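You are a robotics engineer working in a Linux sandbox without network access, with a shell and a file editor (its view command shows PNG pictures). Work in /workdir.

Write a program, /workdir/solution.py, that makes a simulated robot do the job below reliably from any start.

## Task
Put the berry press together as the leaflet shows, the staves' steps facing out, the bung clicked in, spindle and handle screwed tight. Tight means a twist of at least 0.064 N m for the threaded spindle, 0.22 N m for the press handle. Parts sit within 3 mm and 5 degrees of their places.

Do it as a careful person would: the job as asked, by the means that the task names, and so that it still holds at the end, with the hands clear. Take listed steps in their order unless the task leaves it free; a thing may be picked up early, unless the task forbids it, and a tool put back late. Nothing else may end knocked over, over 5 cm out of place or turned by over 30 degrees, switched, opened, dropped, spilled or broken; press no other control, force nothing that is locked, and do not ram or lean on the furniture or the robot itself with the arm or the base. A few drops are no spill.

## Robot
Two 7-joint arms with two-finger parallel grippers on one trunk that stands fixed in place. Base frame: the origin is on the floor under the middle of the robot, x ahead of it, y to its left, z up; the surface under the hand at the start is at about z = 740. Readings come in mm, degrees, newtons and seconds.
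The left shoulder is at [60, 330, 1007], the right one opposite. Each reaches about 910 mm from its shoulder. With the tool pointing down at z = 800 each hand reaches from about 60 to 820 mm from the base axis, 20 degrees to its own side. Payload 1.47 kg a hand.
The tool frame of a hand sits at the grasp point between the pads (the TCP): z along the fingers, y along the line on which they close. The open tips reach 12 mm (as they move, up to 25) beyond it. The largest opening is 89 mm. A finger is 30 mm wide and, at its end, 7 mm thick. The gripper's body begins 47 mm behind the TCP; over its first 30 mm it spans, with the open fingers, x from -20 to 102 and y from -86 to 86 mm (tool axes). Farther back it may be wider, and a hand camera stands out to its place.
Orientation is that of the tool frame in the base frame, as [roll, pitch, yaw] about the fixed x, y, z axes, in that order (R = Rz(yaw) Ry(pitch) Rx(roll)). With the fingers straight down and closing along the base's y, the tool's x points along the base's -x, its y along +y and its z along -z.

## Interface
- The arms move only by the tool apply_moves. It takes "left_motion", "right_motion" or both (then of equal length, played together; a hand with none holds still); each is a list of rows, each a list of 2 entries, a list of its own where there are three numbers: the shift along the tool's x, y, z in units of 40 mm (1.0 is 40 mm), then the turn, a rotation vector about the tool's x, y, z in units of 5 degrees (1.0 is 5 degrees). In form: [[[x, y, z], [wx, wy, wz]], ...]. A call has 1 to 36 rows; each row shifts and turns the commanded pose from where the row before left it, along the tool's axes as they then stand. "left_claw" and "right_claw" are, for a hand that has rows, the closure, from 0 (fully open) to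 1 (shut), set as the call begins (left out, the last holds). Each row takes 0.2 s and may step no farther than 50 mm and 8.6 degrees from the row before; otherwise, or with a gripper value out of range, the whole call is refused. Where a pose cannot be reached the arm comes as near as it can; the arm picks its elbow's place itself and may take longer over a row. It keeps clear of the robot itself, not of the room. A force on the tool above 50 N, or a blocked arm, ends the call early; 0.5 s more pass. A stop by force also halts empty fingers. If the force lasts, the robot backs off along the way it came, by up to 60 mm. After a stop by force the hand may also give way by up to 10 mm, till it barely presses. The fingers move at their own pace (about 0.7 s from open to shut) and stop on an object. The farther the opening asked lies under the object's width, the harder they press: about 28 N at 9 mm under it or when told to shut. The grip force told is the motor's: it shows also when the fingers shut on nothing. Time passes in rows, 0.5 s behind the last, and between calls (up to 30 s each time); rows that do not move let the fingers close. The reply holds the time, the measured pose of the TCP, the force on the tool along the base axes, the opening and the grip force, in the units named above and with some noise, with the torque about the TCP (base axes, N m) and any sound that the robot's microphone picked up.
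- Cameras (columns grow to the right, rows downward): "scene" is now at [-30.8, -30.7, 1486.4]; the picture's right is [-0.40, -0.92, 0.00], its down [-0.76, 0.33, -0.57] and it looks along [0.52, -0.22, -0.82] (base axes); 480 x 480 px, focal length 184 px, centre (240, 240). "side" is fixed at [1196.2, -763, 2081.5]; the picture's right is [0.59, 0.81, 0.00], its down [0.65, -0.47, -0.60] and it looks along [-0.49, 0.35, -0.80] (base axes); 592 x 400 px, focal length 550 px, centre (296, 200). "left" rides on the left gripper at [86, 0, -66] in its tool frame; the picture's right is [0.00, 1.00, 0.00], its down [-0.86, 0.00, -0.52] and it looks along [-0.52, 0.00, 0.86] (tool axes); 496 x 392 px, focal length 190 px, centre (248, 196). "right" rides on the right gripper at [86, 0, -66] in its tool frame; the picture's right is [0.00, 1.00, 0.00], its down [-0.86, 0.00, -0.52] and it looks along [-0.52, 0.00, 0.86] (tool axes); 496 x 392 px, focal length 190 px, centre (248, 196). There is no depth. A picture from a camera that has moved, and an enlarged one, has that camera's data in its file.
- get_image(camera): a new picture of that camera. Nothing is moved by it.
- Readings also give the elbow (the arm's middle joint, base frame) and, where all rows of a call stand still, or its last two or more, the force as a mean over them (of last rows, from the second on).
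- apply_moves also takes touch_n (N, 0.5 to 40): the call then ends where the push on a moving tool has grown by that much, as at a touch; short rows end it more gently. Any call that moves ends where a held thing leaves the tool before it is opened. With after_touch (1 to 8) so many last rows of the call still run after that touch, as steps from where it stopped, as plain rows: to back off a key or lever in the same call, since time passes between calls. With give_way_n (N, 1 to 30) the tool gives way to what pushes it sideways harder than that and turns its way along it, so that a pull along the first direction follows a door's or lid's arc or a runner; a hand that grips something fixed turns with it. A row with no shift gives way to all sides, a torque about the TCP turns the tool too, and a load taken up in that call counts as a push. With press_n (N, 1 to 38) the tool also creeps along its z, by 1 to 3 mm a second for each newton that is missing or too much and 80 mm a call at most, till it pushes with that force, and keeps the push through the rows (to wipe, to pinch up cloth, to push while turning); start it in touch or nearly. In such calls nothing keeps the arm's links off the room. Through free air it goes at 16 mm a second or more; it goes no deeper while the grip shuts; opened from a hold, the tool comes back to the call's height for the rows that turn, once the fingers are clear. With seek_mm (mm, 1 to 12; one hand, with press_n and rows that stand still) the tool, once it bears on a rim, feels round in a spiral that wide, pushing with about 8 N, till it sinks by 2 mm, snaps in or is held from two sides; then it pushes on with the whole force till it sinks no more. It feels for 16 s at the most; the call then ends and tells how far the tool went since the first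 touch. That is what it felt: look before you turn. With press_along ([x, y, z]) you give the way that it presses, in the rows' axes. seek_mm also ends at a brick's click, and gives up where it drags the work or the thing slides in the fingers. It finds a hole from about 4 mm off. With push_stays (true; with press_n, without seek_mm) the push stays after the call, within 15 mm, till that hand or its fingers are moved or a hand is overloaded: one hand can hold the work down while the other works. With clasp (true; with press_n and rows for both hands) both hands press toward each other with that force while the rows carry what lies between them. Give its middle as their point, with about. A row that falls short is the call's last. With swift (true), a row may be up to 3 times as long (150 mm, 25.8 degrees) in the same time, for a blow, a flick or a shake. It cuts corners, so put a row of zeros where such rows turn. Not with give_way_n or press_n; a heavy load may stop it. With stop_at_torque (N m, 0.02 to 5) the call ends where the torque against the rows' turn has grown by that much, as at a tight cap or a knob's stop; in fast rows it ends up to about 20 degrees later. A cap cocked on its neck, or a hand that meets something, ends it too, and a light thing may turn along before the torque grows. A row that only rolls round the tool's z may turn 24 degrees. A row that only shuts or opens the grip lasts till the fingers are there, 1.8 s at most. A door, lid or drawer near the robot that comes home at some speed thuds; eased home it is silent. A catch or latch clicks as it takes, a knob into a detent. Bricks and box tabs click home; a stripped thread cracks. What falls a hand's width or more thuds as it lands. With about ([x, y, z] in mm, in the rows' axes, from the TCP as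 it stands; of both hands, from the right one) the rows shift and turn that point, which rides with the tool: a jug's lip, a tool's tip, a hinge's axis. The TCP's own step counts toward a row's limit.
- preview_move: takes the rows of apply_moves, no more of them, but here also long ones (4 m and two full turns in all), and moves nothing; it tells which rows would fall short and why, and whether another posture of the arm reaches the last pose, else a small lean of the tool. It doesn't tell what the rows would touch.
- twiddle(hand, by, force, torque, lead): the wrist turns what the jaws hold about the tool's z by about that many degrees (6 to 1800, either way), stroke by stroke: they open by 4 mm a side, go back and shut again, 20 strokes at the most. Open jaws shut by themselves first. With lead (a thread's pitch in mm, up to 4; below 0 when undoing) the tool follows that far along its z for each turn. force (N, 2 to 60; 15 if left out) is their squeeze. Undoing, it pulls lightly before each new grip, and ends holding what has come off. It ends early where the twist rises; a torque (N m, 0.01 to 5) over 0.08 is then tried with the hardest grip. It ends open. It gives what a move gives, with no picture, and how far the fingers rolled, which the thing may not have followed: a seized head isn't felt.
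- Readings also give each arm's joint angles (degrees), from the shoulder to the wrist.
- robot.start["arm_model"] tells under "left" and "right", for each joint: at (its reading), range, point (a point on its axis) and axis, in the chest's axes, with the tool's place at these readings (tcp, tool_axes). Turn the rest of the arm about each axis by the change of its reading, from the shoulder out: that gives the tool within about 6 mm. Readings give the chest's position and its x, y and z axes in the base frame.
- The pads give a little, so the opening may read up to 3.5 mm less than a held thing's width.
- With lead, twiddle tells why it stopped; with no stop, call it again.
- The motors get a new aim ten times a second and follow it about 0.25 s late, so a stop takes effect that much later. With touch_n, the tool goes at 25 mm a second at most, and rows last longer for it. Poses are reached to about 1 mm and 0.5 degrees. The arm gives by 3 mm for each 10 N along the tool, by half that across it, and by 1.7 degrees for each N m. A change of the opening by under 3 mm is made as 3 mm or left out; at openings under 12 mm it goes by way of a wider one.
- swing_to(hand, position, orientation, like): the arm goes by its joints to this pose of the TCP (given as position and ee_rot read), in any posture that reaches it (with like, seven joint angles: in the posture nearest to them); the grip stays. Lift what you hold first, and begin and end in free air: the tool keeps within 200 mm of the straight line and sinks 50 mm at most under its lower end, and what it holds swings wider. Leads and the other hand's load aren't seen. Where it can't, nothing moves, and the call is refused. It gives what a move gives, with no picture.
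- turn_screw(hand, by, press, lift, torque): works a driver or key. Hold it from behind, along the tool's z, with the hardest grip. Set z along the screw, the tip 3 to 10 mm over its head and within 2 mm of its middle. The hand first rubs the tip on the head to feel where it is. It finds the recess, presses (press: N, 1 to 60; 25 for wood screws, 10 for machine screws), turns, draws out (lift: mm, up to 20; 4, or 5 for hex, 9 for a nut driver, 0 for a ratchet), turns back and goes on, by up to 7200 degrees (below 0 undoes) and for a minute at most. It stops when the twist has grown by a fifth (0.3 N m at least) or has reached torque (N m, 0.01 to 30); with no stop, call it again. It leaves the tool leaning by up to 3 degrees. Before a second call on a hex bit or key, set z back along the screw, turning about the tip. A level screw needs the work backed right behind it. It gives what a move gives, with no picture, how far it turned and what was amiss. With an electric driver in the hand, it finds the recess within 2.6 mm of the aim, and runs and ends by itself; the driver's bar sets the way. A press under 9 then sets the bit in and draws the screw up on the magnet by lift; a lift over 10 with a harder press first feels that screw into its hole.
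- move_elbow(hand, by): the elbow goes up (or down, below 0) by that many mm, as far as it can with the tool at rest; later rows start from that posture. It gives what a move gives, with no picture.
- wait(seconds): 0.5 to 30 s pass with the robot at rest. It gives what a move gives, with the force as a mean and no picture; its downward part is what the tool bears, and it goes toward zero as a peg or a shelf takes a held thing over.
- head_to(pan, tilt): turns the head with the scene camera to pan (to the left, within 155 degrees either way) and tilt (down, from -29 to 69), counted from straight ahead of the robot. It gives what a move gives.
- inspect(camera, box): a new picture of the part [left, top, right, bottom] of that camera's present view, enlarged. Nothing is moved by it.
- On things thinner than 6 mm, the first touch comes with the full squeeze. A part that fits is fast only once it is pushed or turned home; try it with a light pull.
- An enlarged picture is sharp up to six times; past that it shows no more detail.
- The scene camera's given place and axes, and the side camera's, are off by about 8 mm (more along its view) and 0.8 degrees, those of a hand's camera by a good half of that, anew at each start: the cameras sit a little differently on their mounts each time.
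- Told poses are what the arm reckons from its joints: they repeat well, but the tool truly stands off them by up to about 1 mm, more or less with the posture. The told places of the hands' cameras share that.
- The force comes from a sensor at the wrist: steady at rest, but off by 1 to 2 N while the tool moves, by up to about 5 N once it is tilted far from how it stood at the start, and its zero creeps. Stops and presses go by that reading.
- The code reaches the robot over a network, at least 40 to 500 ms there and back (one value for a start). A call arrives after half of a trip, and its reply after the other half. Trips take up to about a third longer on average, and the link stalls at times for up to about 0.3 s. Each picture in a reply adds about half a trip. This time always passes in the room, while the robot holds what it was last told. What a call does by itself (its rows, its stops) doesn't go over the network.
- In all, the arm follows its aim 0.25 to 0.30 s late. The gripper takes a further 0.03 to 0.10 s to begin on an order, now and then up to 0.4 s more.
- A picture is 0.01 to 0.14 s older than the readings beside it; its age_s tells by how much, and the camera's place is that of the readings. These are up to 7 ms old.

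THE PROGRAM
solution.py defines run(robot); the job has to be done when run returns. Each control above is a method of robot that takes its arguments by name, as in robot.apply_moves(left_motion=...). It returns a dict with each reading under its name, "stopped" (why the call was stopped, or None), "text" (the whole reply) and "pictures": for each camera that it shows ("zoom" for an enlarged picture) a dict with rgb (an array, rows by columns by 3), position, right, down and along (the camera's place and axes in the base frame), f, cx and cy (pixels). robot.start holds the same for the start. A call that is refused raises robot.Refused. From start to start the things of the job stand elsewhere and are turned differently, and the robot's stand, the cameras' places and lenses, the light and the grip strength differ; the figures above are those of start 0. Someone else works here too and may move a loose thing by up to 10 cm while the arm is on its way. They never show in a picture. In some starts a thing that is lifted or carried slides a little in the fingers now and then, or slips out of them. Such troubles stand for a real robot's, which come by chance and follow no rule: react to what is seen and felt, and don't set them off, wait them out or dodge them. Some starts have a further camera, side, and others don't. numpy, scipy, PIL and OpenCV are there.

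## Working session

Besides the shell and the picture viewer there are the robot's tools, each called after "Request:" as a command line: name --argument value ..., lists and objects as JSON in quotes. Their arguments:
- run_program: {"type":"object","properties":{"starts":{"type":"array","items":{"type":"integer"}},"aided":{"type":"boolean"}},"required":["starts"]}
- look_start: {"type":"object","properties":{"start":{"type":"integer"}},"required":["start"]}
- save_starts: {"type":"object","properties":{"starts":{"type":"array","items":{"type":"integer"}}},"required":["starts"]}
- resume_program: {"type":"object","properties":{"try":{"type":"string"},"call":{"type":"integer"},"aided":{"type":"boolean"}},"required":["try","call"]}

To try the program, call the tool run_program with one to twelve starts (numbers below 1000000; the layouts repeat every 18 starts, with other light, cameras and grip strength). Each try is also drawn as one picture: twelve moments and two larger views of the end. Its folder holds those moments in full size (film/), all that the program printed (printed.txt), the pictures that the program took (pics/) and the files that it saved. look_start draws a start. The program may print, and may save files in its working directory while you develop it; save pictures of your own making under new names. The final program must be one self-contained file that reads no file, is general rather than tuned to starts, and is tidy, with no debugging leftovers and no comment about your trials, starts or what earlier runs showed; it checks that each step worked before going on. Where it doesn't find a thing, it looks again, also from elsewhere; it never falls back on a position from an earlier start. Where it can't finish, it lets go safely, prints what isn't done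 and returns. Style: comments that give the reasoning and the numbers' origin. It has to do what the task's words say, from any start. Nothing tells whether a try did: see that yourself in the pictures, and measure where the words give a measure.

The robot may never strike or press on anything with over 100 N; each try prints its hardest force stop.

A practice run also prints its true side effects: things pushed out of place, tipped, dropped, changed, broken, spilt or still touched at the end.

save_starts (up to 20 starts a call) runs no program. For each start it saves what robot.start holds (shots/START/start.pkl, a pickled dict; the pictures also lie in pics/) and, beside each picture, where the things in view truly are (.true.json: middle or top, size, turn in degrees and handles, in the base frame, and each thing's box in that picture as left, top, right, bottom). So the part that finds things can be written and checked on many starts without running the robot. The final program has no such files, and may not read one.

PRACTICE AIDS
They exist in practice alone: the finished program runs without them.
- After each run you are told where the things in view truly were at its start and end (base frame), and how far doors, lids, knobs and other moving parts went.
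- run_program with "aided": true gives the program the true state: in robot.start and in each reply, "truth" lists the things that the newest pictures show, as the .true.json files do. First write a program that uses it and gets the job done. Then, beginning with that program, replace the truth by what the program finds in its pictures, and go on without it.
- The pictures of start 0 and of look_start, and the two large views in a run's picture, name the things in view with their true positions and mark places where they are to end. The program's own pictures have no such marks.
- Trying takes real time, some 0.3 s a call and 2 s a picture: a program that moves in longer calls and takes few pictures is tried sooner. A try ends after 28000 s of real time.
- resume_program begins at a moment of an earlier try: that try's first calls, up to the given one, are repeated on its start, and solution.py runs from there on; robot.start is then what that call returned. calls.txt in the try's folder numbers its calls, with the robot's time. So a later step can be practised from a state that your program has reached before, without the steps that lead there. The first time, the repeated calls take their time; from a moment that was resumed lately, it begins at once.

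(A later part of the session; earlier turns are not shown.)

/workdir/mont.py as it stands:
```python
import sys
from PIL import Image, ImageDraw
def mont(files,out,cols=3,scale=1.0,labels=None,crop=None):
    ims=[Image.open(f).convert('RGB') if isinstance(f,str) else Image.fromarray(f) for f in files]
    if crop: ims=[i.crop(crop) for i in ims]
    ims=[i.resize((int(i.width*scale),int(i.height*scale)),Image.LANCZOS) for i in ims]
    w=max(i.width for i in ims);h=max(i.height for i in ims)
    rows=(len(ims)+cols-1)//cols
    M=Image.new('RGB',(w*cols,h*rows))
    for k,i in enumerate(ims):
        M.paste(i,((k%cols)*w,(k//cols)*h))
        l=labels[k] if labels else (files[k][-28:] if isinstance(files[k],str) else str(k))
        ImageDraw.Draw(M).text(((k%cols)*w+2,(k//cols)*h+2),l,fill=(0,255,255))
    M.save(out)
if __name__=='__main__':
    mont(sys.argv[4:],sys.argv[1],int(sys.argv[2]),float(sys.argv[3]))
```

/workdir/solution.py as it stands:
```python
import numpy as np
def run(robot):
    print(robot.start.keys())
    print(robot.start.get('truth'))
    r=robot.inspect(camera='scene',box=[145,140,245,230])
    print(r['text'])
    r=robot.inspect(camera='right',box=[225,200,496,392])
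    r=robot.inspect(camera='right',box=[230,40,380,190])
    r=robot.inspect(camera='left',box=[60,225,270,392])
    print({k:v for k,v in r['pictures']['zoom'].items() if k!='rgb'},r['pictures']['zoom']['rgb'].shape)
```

View /workdir/m.png

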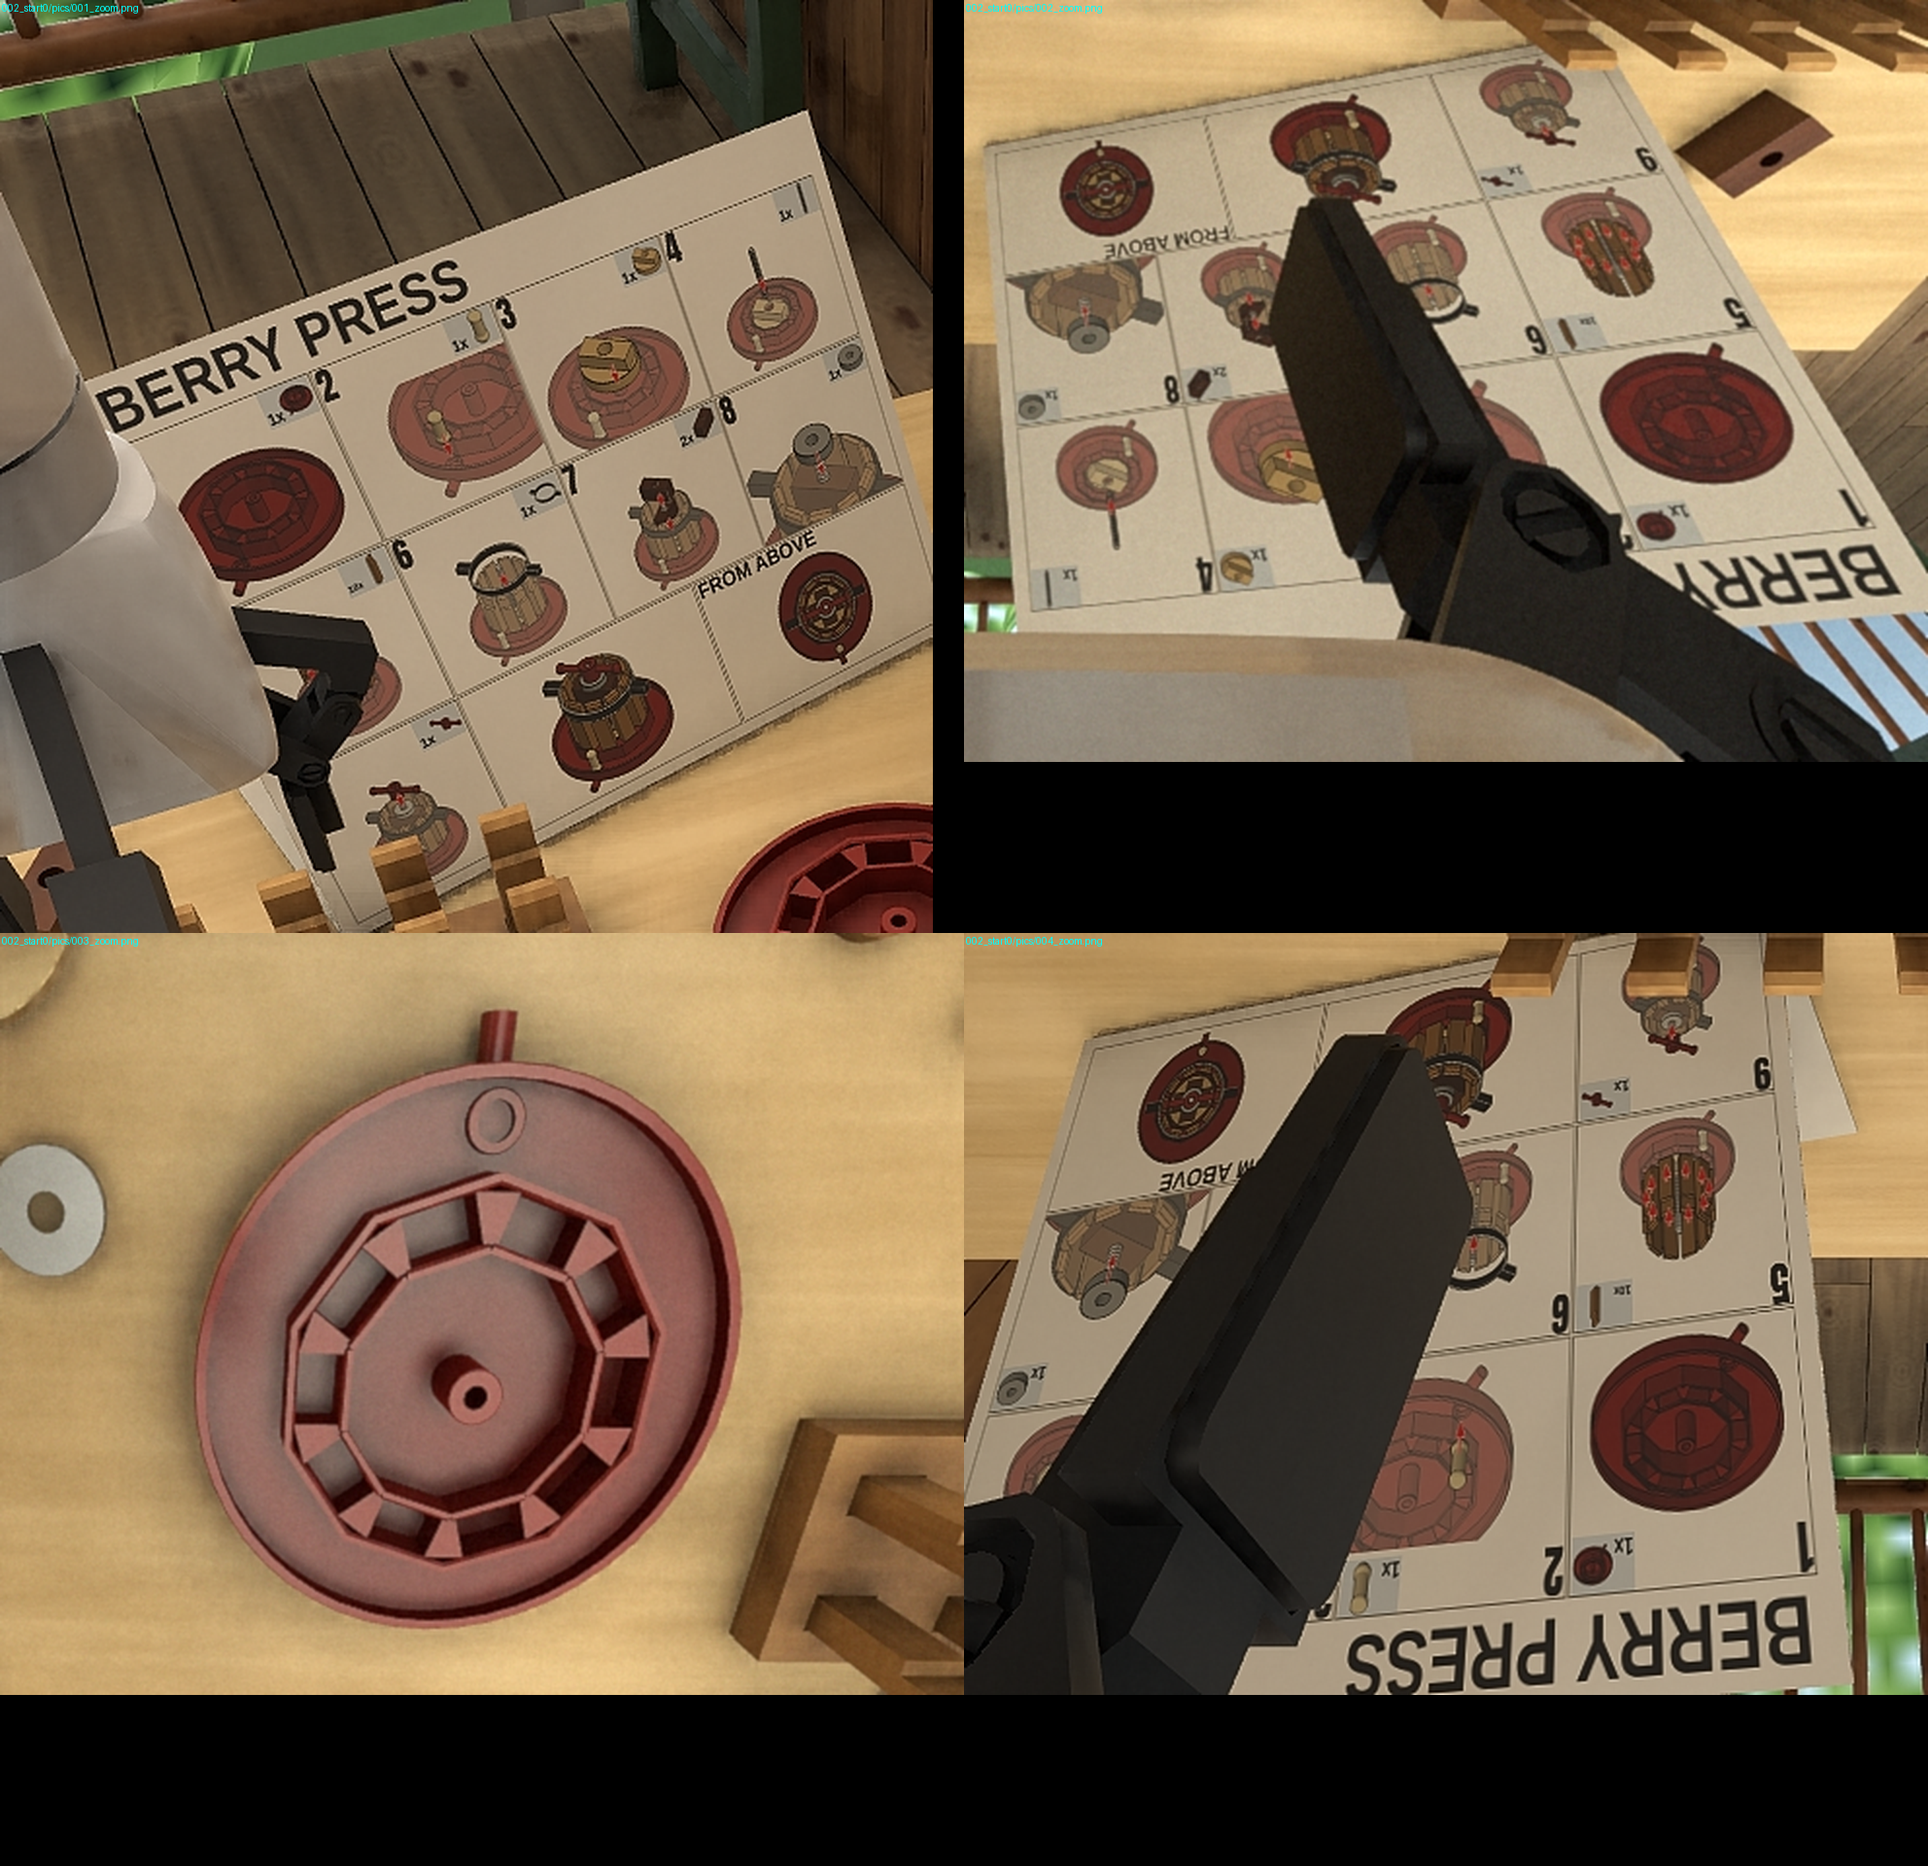

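View /workdir/m2.png

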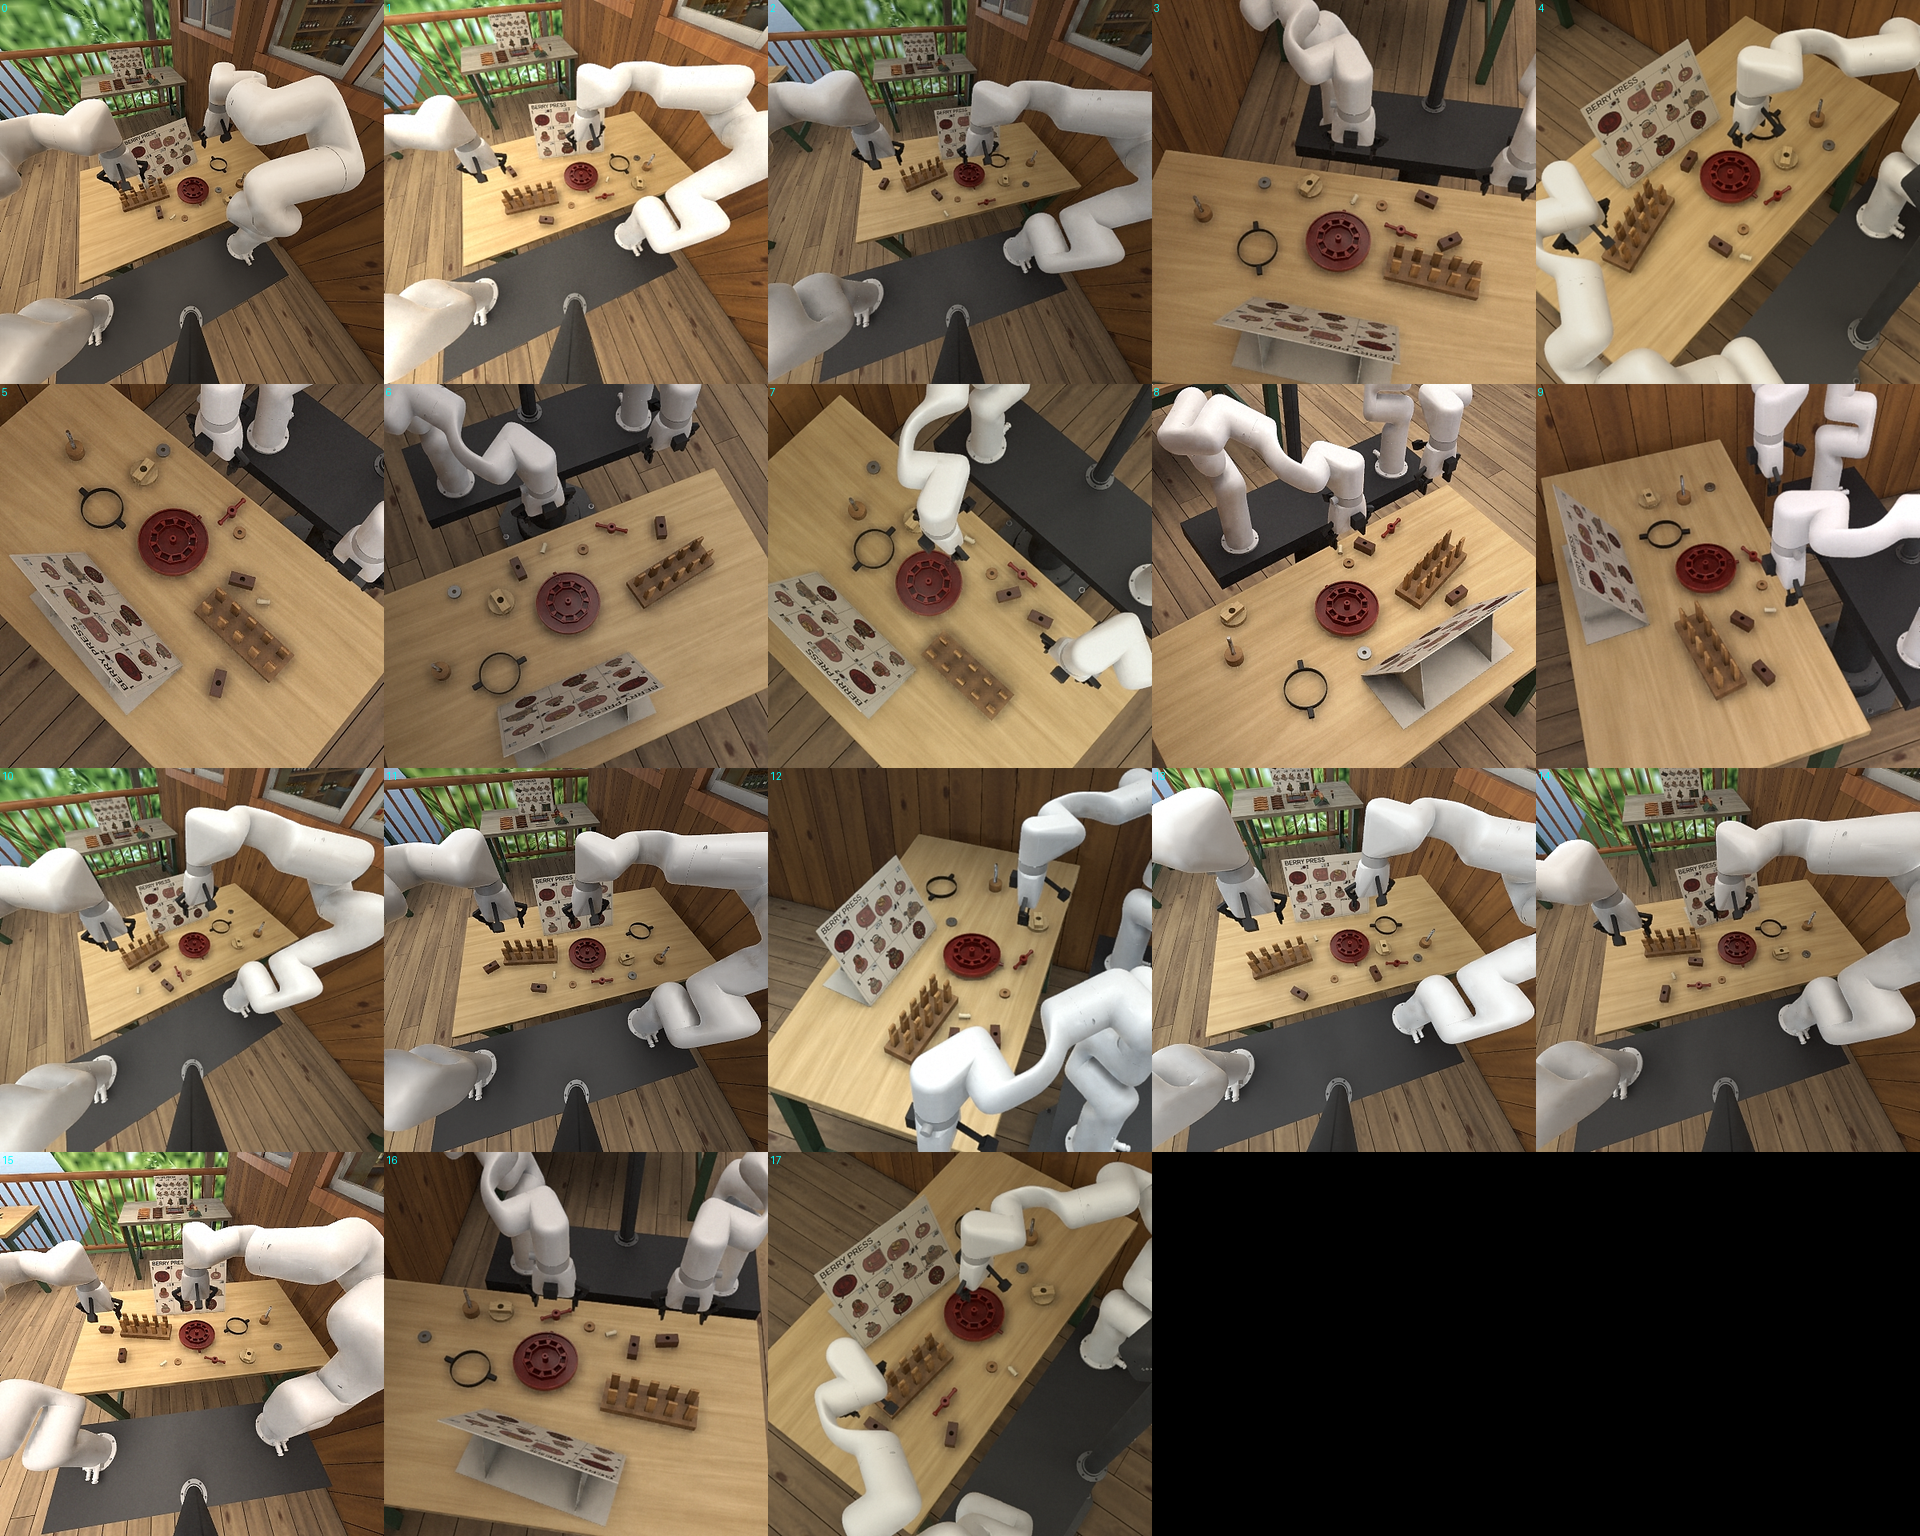

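```bash
cd /workdir; cat > lib0.py <<'E'
import numpy as np, pickle
from scipy.spatial.transform import Rotation as Rot
def Rz(d): return Rot.from_euler('z',d,degrees=True).as_matrix()
def Ry(d): return Rot.from_euler('y',d,degrees=True).as_matrix()
def Rx(d): return Rot.from_euler('x',d,degrees=True).as_matrix()
DOWN=np.diag([-1.,1,-1])
def down(yaw=0,tilt=0): return Rz(yaw)@DOWN@Ry(tilt)
CAMP=np.array([86.,0,-66])
class Arm:
    def __init__(s,robot,side):
        s.r=robot;s.side=side;s.take(robot.start);s.p=s.mp.copy();s.R=s.mR.copy()
    def take(s,rep):
        s.rep=rep
        s.mp=np.array(rep[s.side+'_position'],float);s.mR=Rot.from_euler('xyz',rep[s.side+'_ee_rot'],degrees=True).as_matrix()
        s.f=np.array(rep[s.side+'_force']);s.w=rep[s.side+'_gripper_width']
    def rows(s,p0,R0,p,R,step=45,astep=8):
        rv=Rot.from_matrix(R0.T@R).as_rotvec(degrees=True)
        n=max(1,int(np.ceil(max(np.linalg.norm(p-p0)/step,np.linalg.norm(rv)/astep))))
        out=[];Rk=R0
        for k in range(n):
            out.append([(Rk.T@(p-p0)/n/40).tolist(),(rv/n/5).tolist()])
            Rk=Rk@Rot.from_rotvec(rv/n,degrees=True).as_matrix()
        return out
    def go(s,p,R=None,claw=None,step=45,astep=8,**kw):
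        p=np.array(p,float);R=s.R if R is None else R
        rows=s.rows(s.p,s.R,p,R,step,astep)
        for i in range(0,len(rows),36):
            a={s.side+'_motion':rows[i:i+36]}
            if claw is not None:a[s.side+'_claw']=claw
            rep=s.r.apply_moves(**a,**kw);s.take(rep)
            if rep['stopped']:break
        s.p,s.R=p,R
        print(s.side,'go',p.round(1),'->',s.mp,'rot err',Rot.from_matrix(R.T@s.mR).as_rotvec(degrees=True).round(1),'f',s.f,'w',s.w,rep['stopped'],rep[s.side+'_joint angles'],list(rep.get('pictures',{})))
        if rep['stopped']: s.p,s.R=s.mp.copy(),s.mR.copy()
        return rep
    def zoom(s,P,half):
        pos=s.mp+s.mR@CAMP
        ax=s.mR@np.array([[0,1,0],[-.8556,0,-.5176],[-.5176,0,.8556]]).T
        q=ax.T@(np.array(P)-pos);u=248+190*q[0]/q[2];v=196+190*q[1]/q[2]
        h=half
        box=[int(max(0,u-h*1.265)),int(max(0,v-h)),int(min(496,u+h*1.265)),int(min(392,v+h))]
        return s.r.inspect(camera=s.side,box=box)
E
python3 - <<'E'
import pickle,numpy as np
st=pickle.load(open('/workdir/shots/0/start.pkl','rb'))
def ray(c,u,v,z):
    d=c['along']+c['right']*(u-c['cx'])/c['f']+c['down']*(v-c['cy'])/c['f']
    return c['position']+d*(z-c['position'][2])/d[2]
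P=st['pictures']
print('base',ray(P['right'],302,130,770),'handle',ray(P['right'],76,21,750),'bung',ray(P['left'],177,101,748),ray(P['right'],415,51,748),'ring',ray(P['left'],136,78,748))
print('leaf',ray(P['right'],231,221,740),ray(P['right'],400,206,740),ray(P['left'],86,248,740))
E
cat > main0.py <<'E'
def run(robot):
    L=Arm(robot,'left');R=Arm(robot,'right')
    rep=L.go([380,250,1050])
    print(rep['text'])
    robot.inspect(camera='scene',box=[150,140,195,185])
    robot.inspect(camera='scene',box=[190,140,235,185])
    robot.inspect(camera='scene',box=[155,175,200,220])
    robot.inspect(camera='scene',box=[195,165,245,215])
    R.go([470,-180,1000],down(5,40))
    robot.get_image(camera='right')
    for v in (60,130):
        for u in (140,210,280):
            robot.inspect(camera='right',box=[u,v,u+89,v+70])
E
cat lib0.py main0.py > solution.py
```

```text
base [ 456.17092771 -252.96798347  770.        ] handle [ 300.35512163 -614.52885977  750.        ] bung [331.40693877 -78.48908914 748.        ] [336.79506082 -81.39868478 748.        ] ring [ 297.11195465 -139.90642613  748.        ]
leaf [ 694.36737076 -398.00266144  740.        ] [646.5183097   27.87352705 740.        ] [ 701.65872088 -408.83836428  740.        ]
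```

Request:
run_program --starts '[0]'

```text
start 0: the program ran to its end; ended at 8 s after 13 calls; force stops 0; side effects: none; picture: runs/003_start0/film.png
truly, at the start (base frame, mm): oak stave middle [495.0, 138.0, 798.0], turned 180.0 degrees; oak stave middle [495.0, 84.0, 798.0], turned 180.0 degrees; oak stave middle [495.0, 30.0, 798.0], turned 180.0 degrees; oak stave middle [495.0, -24.0, 798.0], turned 180.0 degrees; oak stave middle [495.0, -78.0, 798.0], turned 180.0 degrees; oak stave middle [545.0, 138.0, 798.0], turned 180.0 degrees; oak stave middle [545.0, 84.0, 798.0], turned 180.0 degrees; oak stave middle [545.0, 30.0, 798.0], turned 180.0 degrees; oak stave middle [545.0, -24.0, 798.0], turned 180.0 degrees; oak stave middle [545.0, -78.0, 798.0], turned 180.0 degrees; steel hoop middle [601.0, -513.0, 748.0], turned 4.0 degrees; pressing plate middle [309.0, -425.0, 757.0], turned -85.0 degrees; spacer block middle [388.0, -16.0, 757.0], turned -5.0 degrees; spacer block middle [669.0, 149.0, 757.0], turned 147.0 degrees; iron pressure washer middle [401.0, -401.0, 745.0], turned 76.0 degrees; threaded spindle middle [385.0, -549.0, 801.0], turned -76.0 degrees
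truly, at the end (base frame, mm): oak stave middle [495.0, 138.0, 798.0], turned 180.0 degrees; oak stave middle [495.0, 84.0, 798.0], turned 180.0 degrees; oak stave middle [495.0, 30.0, 798.0], turned 180.0 degrees; oak stave middle [495.0, -24.0, 798.0], turned 180.0 degrees; oak stave middle [495.0, -78.0, 798.0], turned 180.0 degrees; oak stave middle [545.0, 138.0, 798.0], turned 180.0 degrees; oak stave middle [545.0, 84.0, 798.0], turned 180.0 degrees; oak stave middle [545.0, 30.0, 798.0], turned 180.0 degrees; oak stave middle [545.0, -24.0, 798.0], turned 180.0 degrees; oak stave middle [545.0, -78.0, 798.0], turned 180.0 degrees; steel hoop middle [601.0, -513.0, 748.0], turned 4.0 degrees; pressing plate middle [309.0, -425.0, 757.0], turned -85.0 degrees; spacer block middle [388.0, -16.0, 757.0], turned -5.0 degrees; spacer block middle [669.0, 149.0, 757.0], turned 147.0 degrees; iron pressure washer middle [401.0, -401.0, 745.0], turned 76.0 degrees; threaded spindle middle [385.0, -549.0, 801.0], turned -76.0 degrees
left go [ 380.  250. 1050.] -> [ 380.7  249.2 1050.1] rot err [0. 0. 0.] f [ 0.2 -0.1  0. ] w 88.8 None [26.8, -29.6, -9.9, 130.5, -4.9, 78.7, -160.9] []
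time: 2.4
left_position: [380.7, 249.2, 1050.1]
left_ee_rot: [-179.9, 0.1, -180.0]
left_force: [0.2, -0.1, 0.0]
left_torque: [0.01, 0.03, 0.02]
left_gripper_width: 88.8
left_gripper_force: 0.0
left_joint angles: [26.8, -29.6, -9.9, 130.5, -4.9, 78.7, -160.9]
left_elbow: [-25.0, 383.2, 1287.0]
right_position: [465.6, -352.9, 1068.6]
right_ee_rot: [180.0, 0.0, -180.0]
right_force: [0.1, -0.2, 0.0]
right_torque: [0.03, 0.01, -0.01]
right_gripper_width: 88.8
right_gripper_force: 0.1
right_joint angles: [-60.9, -22.7, 47.4, 114.4, 16.7, 81.8, 161.7]
right_elbow: [55.1, -241.0, 1290.7]
left joints allow a turn about the tool's z of: [90.0, -360.0]
chest position: [0.0, 0.1, 1007.0]
chest axes: [[1.0, 0.0, 0.0], [0.0, 1.0, 0.0], [0.0, 0.0, 1.0]]
head pan, tilt: [-23.3, 55.5]
right go [ 470. -180. 1000.] -> [ 469.6 -180.5 1000.1] rot err [ 0.2  0.  -0. ] f [-0.3 -0.3  0.6] w 88.8 None [-121.9, -47.1, 109.3, 73.5, 34.1, 126.8, 165.1] []
```

```bash
cd /workdir; ls runs/003_start0/pics/*.png; python3 - <<'E'
from mont import *
import glob,numpy as np
f=sorted(glob.glob('runs/003_start0/pics/*zoom.png'))
mont(f[:4],'m.png',2,1.4)
ims=[np.array(Image.open(x).convert('RGB'))[::-1,::-1] for x in f[4:][::-1]]
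mont(ims,'m2.png',3,1.2)
E
```

```text
runs/003_start0/pics/000_left.png
runs/003_start0/pics/000_right.png
runs/003_start0/pics/000_scene.png
runs/003_start0/pics/000_side.png
runs/003_start0/pics/002_zoom.png
runs/003_start0/pics/003_zoom.png
runs/003_start0/pics/004_zoom.png
runs/003_start0/pics/005_zoom.png
runs/003_start0/pics/008_right.png
runs/003_start0/pics/009_zoom.png
runs/003_start0/pics/010_zoom.png
runs/003_start0/pics/011_zoom.png
runs/003_start0/pics/012_zoom.png
runs/003_start0/pics/013_zoom.png
runs/003_start0/pics/014_zoom.png
```

View /workdir/m2.png

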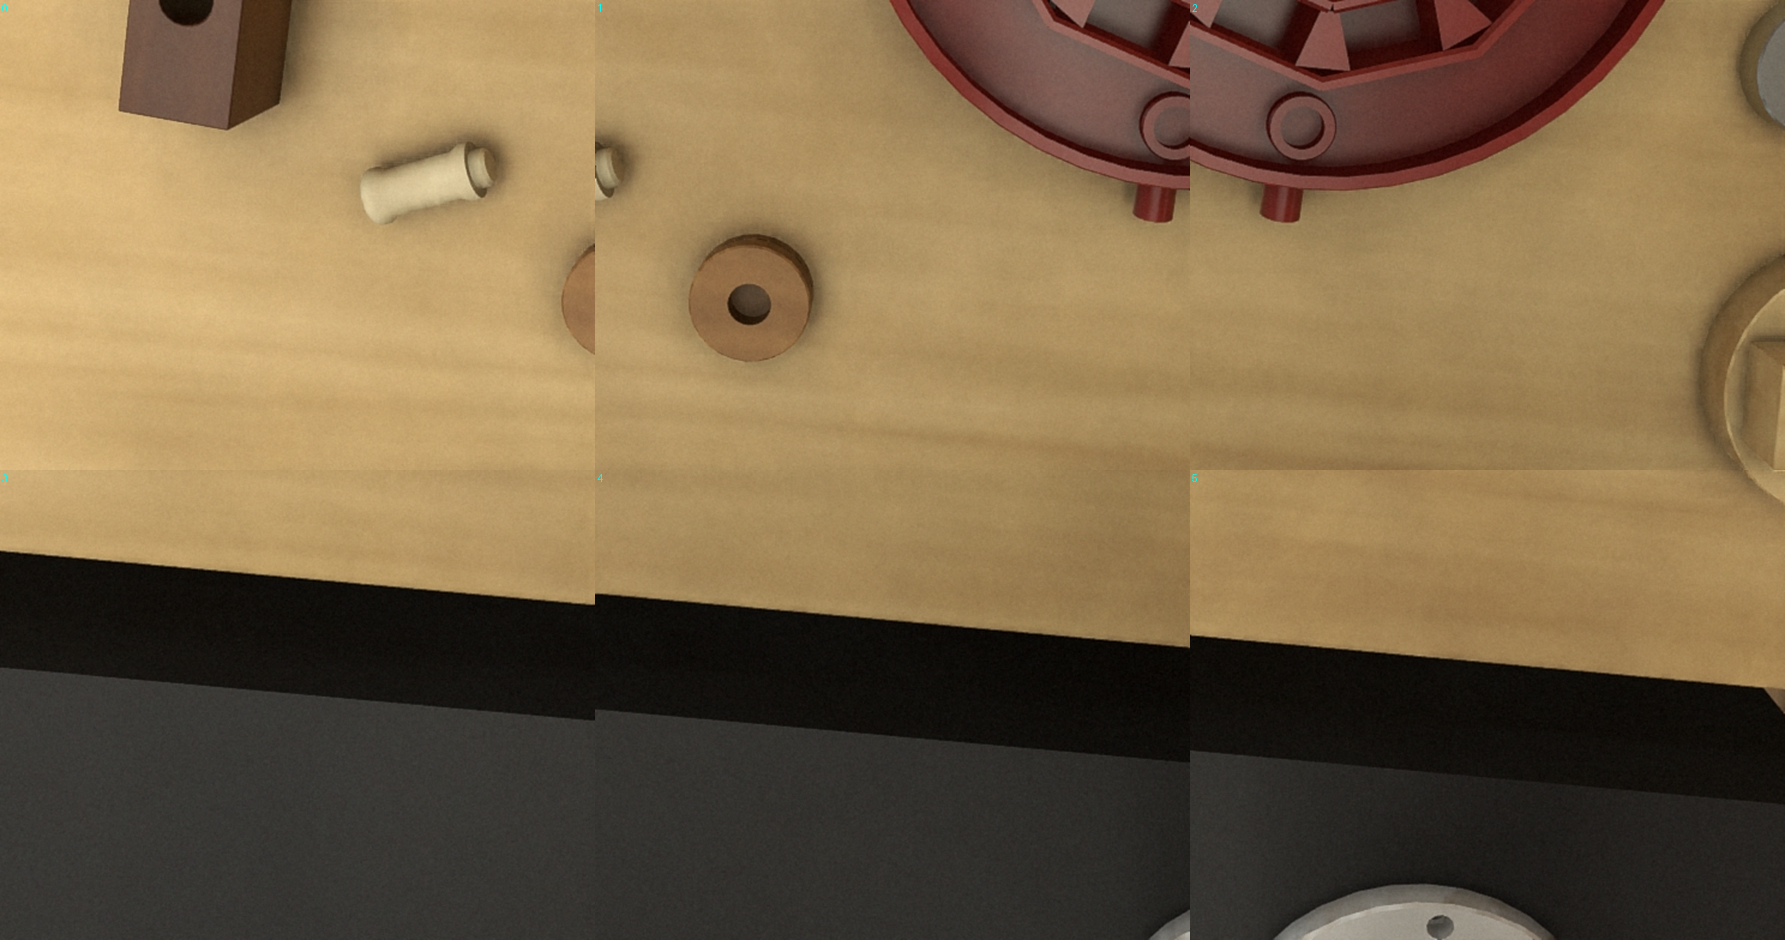

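```bash
cd /workdir; cat > main0.py <<'E'
def run(robot):
    L=Arm(robot,'left');R=Arm(robot,'right')
    rep=L.go([380,250,1050])
    R.go([600,-185,1010],down(6,-20))
    robot.get_image(camera='right')
    for v in (60,150):
        for u in (100,200,300):
            robot.inspect(camera='right',box=[u,v,u+114,v+90])
    R.go([500,-250,950],down(0,0))
    R.go([480,-250,880],down(0,0))
    robot.get_image(camera='right')
    R.zoom([456,-253,760],75)
    R.zoom([456,-253,770],33)
    R.zoom([380,-250,750],33)
    R.go([370,-300,880],down(0,0))
    R.zoom([309,-425,757],45)
    R.zoom([401,-401,745],33)
    R.go([330,-480,880],down(-60,0))
    robot.get_image(camera='right')
    R.zoom([385,-549,800],60)
    R.zoom([300,-614,750],40)
    R.go([560,-500,880],down(0,0))
    R.zoom([601,-513,750],60)
    R.go([480,-400,1000],down(0,0))
    L.go([400,100,950])
    L.go([400,-60,860],down(0,0))
    robot.get_image(camera='left')
    L.zoom([495,-78,800],60)
    L.zoom([333,-80,748],33)
    L.zoom([297,-140,748],33)
    L.go([400,0,950])
    L.go([520,-130,900],down(90,0))
    L.zoom([520,-78,800],70)
E
cat lib0.py main0.py > solution.py
```

```text
(no output)
```

Request:
run_program --starts '[0]' --aided true

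```text
start 0: the program ran to its end; ended at 31 s after 34 calls; force stops 0; side effects: none; picture: runs/004_start0/film.png
truly, at the start (base frame, mm): oak stave middle [495.0, 138.0, 798.0], turned 180.0 degrees; oak stave middle [495.0, 84.0, 798.0], turned 180.0 degrees; oak stave middle [495.0, 30.0, 798.0], turned 180.0 degrees; oak stave middle [495.0, -24.0, 798.0], turned 180.0 degrees; oak stave middle [495.0, -78.0, 798.0], turned 180.0 degrees; oak stave middle [545.0, 138.0, 798.0], turned 180.0 degrees; oak stave middle [545.0, 84.0, 798.0], turned 180.0 degrees; oak stave middle [545.0, 30.0, 798.0], turned 180.0 degrees; oak stave middle [545.0, -24.0, 798.0], turned 180.0 degrees; oak stave middle [545.0, -78.0, 798.0], turned 180.0 degrees; steel hoop middle [601.0, -513.0, 748.0], turned 4.0 degrees; pressing plate middle [309.0, -425.0, 757.0], turned -85.0 degrees; spacer block middle [388.0, -16.0, 757.0], turned -5.0 degrees; spacer block middle [669.0, 149.0, 757.0], turned 147.0 degrees; iron pressure washer middle [401.0, -401.0, 745.0], turned 76.0 degrees; threaded spindle middle [385.0, -549.0, 801.0], turned -76.0 degrees
truly, at the end (base frame, mm): oak stave middle [495.0, 138.0, 798.0], turned 180.0 degrees; oak stave middle [495.0, 84.0, 798.0], turned 180.0 degrees; oak stave middle [495.0, 30.0, 798.0], turned 180.0 degrees; oak stave middle [495.0, -24.0, 798.0], turned 180.0 degrees; oak stave middle [495.0, -78.0, 798.0], turned 180.0 degrees; oak stave middle [545.0, 138.0, 798.0], turned 180.0 degrees; oak stave middle [545.0, 84.0, 798.0], turned 180.0 degrees; oak stave middle [545.0, 30.0, 798.0], turned 180.0 degrees; oak stave middle [545.0, -24.0, 798.0], turned 180.0 degrees; oak stave middle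 [545.0, -78.0, 798.0], turned 180.0 degrees; steel hoop middle [601.0, -513.0, 748.0], turned 4.0 degrees; pressing plate middle [309.0, -425.0, 757.0], turned -85.0 degrees; spacer block middle [388.0, -16.0, 757.0], turned -5.0 degrees; spacer block middle [669.0, 149.0, 757.0], turned 147.0 degrees; iron pressure washer middle [401.0, -401.0, 745.0], turned 76.0 degrees; threaded spindle middle [385.0, -549.0, 801.0], turned -76.0 degrees
left go [ 380.  250. 1050.] -> [ 380.6  249.6 1049.7] rot err [0. 0. 0.] f [ 0.5 -0.2  0.1] w 88.8 None [26.8, -29.7, -10.0, 130.5, -4.9, 78.7, -160.9] []
right go [ 600. -185. 1010.] -> [ 600.2 -185.5 1010.4] rot err [ 0.   0.3 -0. ] f [ 0.4 -0.8  0. ] w 88.8 None [-84.2, -26.3, 90.2, 112.2, 32.6, 50.8, 167.4] []
right go [ 500. -250.  950.] -> [ 500.  -249.8  950.5] rot err [-0.  -0.1 -0.2] f [-0.2  0.2 -0.2] w 88.8 None [-79.8, -31.7, 79.5, 121.6, 33.7, 68.6, 164.1] []
right go [ 480. -250.  880.] -> [ 479.6 -249.9  879.4] rot err [ 0.1  0.1 -0.3] f [ 0.2  0.5 -0.2] w 88.8 None [-80.5, -32.2, 86.1, 131.3, 38.6, 58.0, 161.5] []
right go [ 370. -300.  880.] -> [ 370.2 -299.8  880.3] rot err [-0.1 -0.2 -0.2] f [ 1.  -0.5  0.2] w 88.8 None [-53.6, -44.0, 57.5, 153.0, 41.9, 61.7, 151.9] []
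right go [ 330. -480.  880.] -> [ 329.8 -480.3  879.8] rot err [-0.1  0.3 -0.2] f [ 0.2 -0.1 -0.1] w 88.8 None [-93.8, -50.4, 61.3, 152.3, 47.4, 67.3, 172.4] []
right go [ 560. -500.  880.] -> [ 560.1 -501.1  880.2] rot err [ 0.  -0.  -0.1] f [0.2 0.  0.5] w 88.8 None [-138.9, -39.2, 108.4, 108.4, 41.7, 64.2, 133.1] []
right go [ 480. -400. 1000.] -> [ 479.3 -400.9  999.7] rot err [ 0.1 -0.5  0.1] f [-0.8 -0.1 -0.2] w 88.8 None [-91.6, -35.2, 67.3, 120.3, 33.2, 76.8, 143.2] []
left go [400. 100. 950.] -> [400.9  99.6 950.5] rot err [0. 0. 0.] f [ 0.3 -0.3  0. ] w 88.8 None [34.0, -10.1, 0.0, 130.7, 0.1, 59.3, -146.1] []
left go [400. -60. 860.] -> [400.4 -60.6 860.1] rot err [-0.  0. -0.] f [ 0.4 -0.3  0.2] w 88.8 None [41.5, 16.5, 7.9, 114.7, -3.0, 48.9, -128.9] []
left go [400.   0. 950.] -> [400.6  -1.  950. ] rot err [ 0.1 -0.  -0. ] f [ 0.4 -0.3  0. ] w 88.8 None [37.1, 2.0, 7.2, 117.6, -0.2, 60.4, -135.7] []
left go [ 520. -130.  900.] -> [ 521.2 -130.3  899.5] rot err [ 0.  -0.1  0.1] f [ 0.4 -0.2  0.1] w 88.8 None [47.6, 39.9, -3.9, 71.4, 2.6, 68.8, -46.5] []
```

```bash
cd /workdir; ls runs/004_start0/pics/*.png | tr '\n' ' '; python3 - <<'E'
from mont import *
import glob,numpy as np
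f=sorted(glob.glob('runs/004_start0/pics/*zoom.png'))
ims=[np.array(Image.open(x).convert('RGB'))[::-1,::-1] for x in f[:6][::-1]]
mont(ims,'m2.png',3,1.0)
mont(f[6:],'m.png',4,0.9)
E
```

```text
runs/004_start0/pics/000_left.png runs/004_start0/pics/000_right.png runs/004_start0/pics/000_scene.png runs/004_start0/pics/000_side.png runs/004_start0/pics/003_right.png runs/004_start0/pics/004_zoom.png runs/004_start0/pics/005_zoom.png runs/004_start0/pics/006_zoom.png runs/004_start0/pics/008_zoom.png runs/004_start0/pics/009_zoom.png runs/004_start0/pics/010_zoom.png runs/004_start0/pics/013_right.png runs/004_start0/pics/014_zoom.png runs/004_start0/pics/015_zoom.png runs/004_start0/pics/016_zoom.png runs/004_start0/pics/019_zoom.png runs/004_start0/pics/020_zoom.png runs/004_start0/pics/022_right.png runs/004_start0/pics/023_zoom.png runs/004_start0/pics/024_zoom.png runs/004_start0/pics/027_zoom.png runs/004_start0/pics/032_left.png runs/004_start0/pics/033_zoom.png runs/004_start0/pics/034_zoom.png runs/004_start0/pics/035_zoom.png runs/004_start0/pics/039_zoom.png 
```

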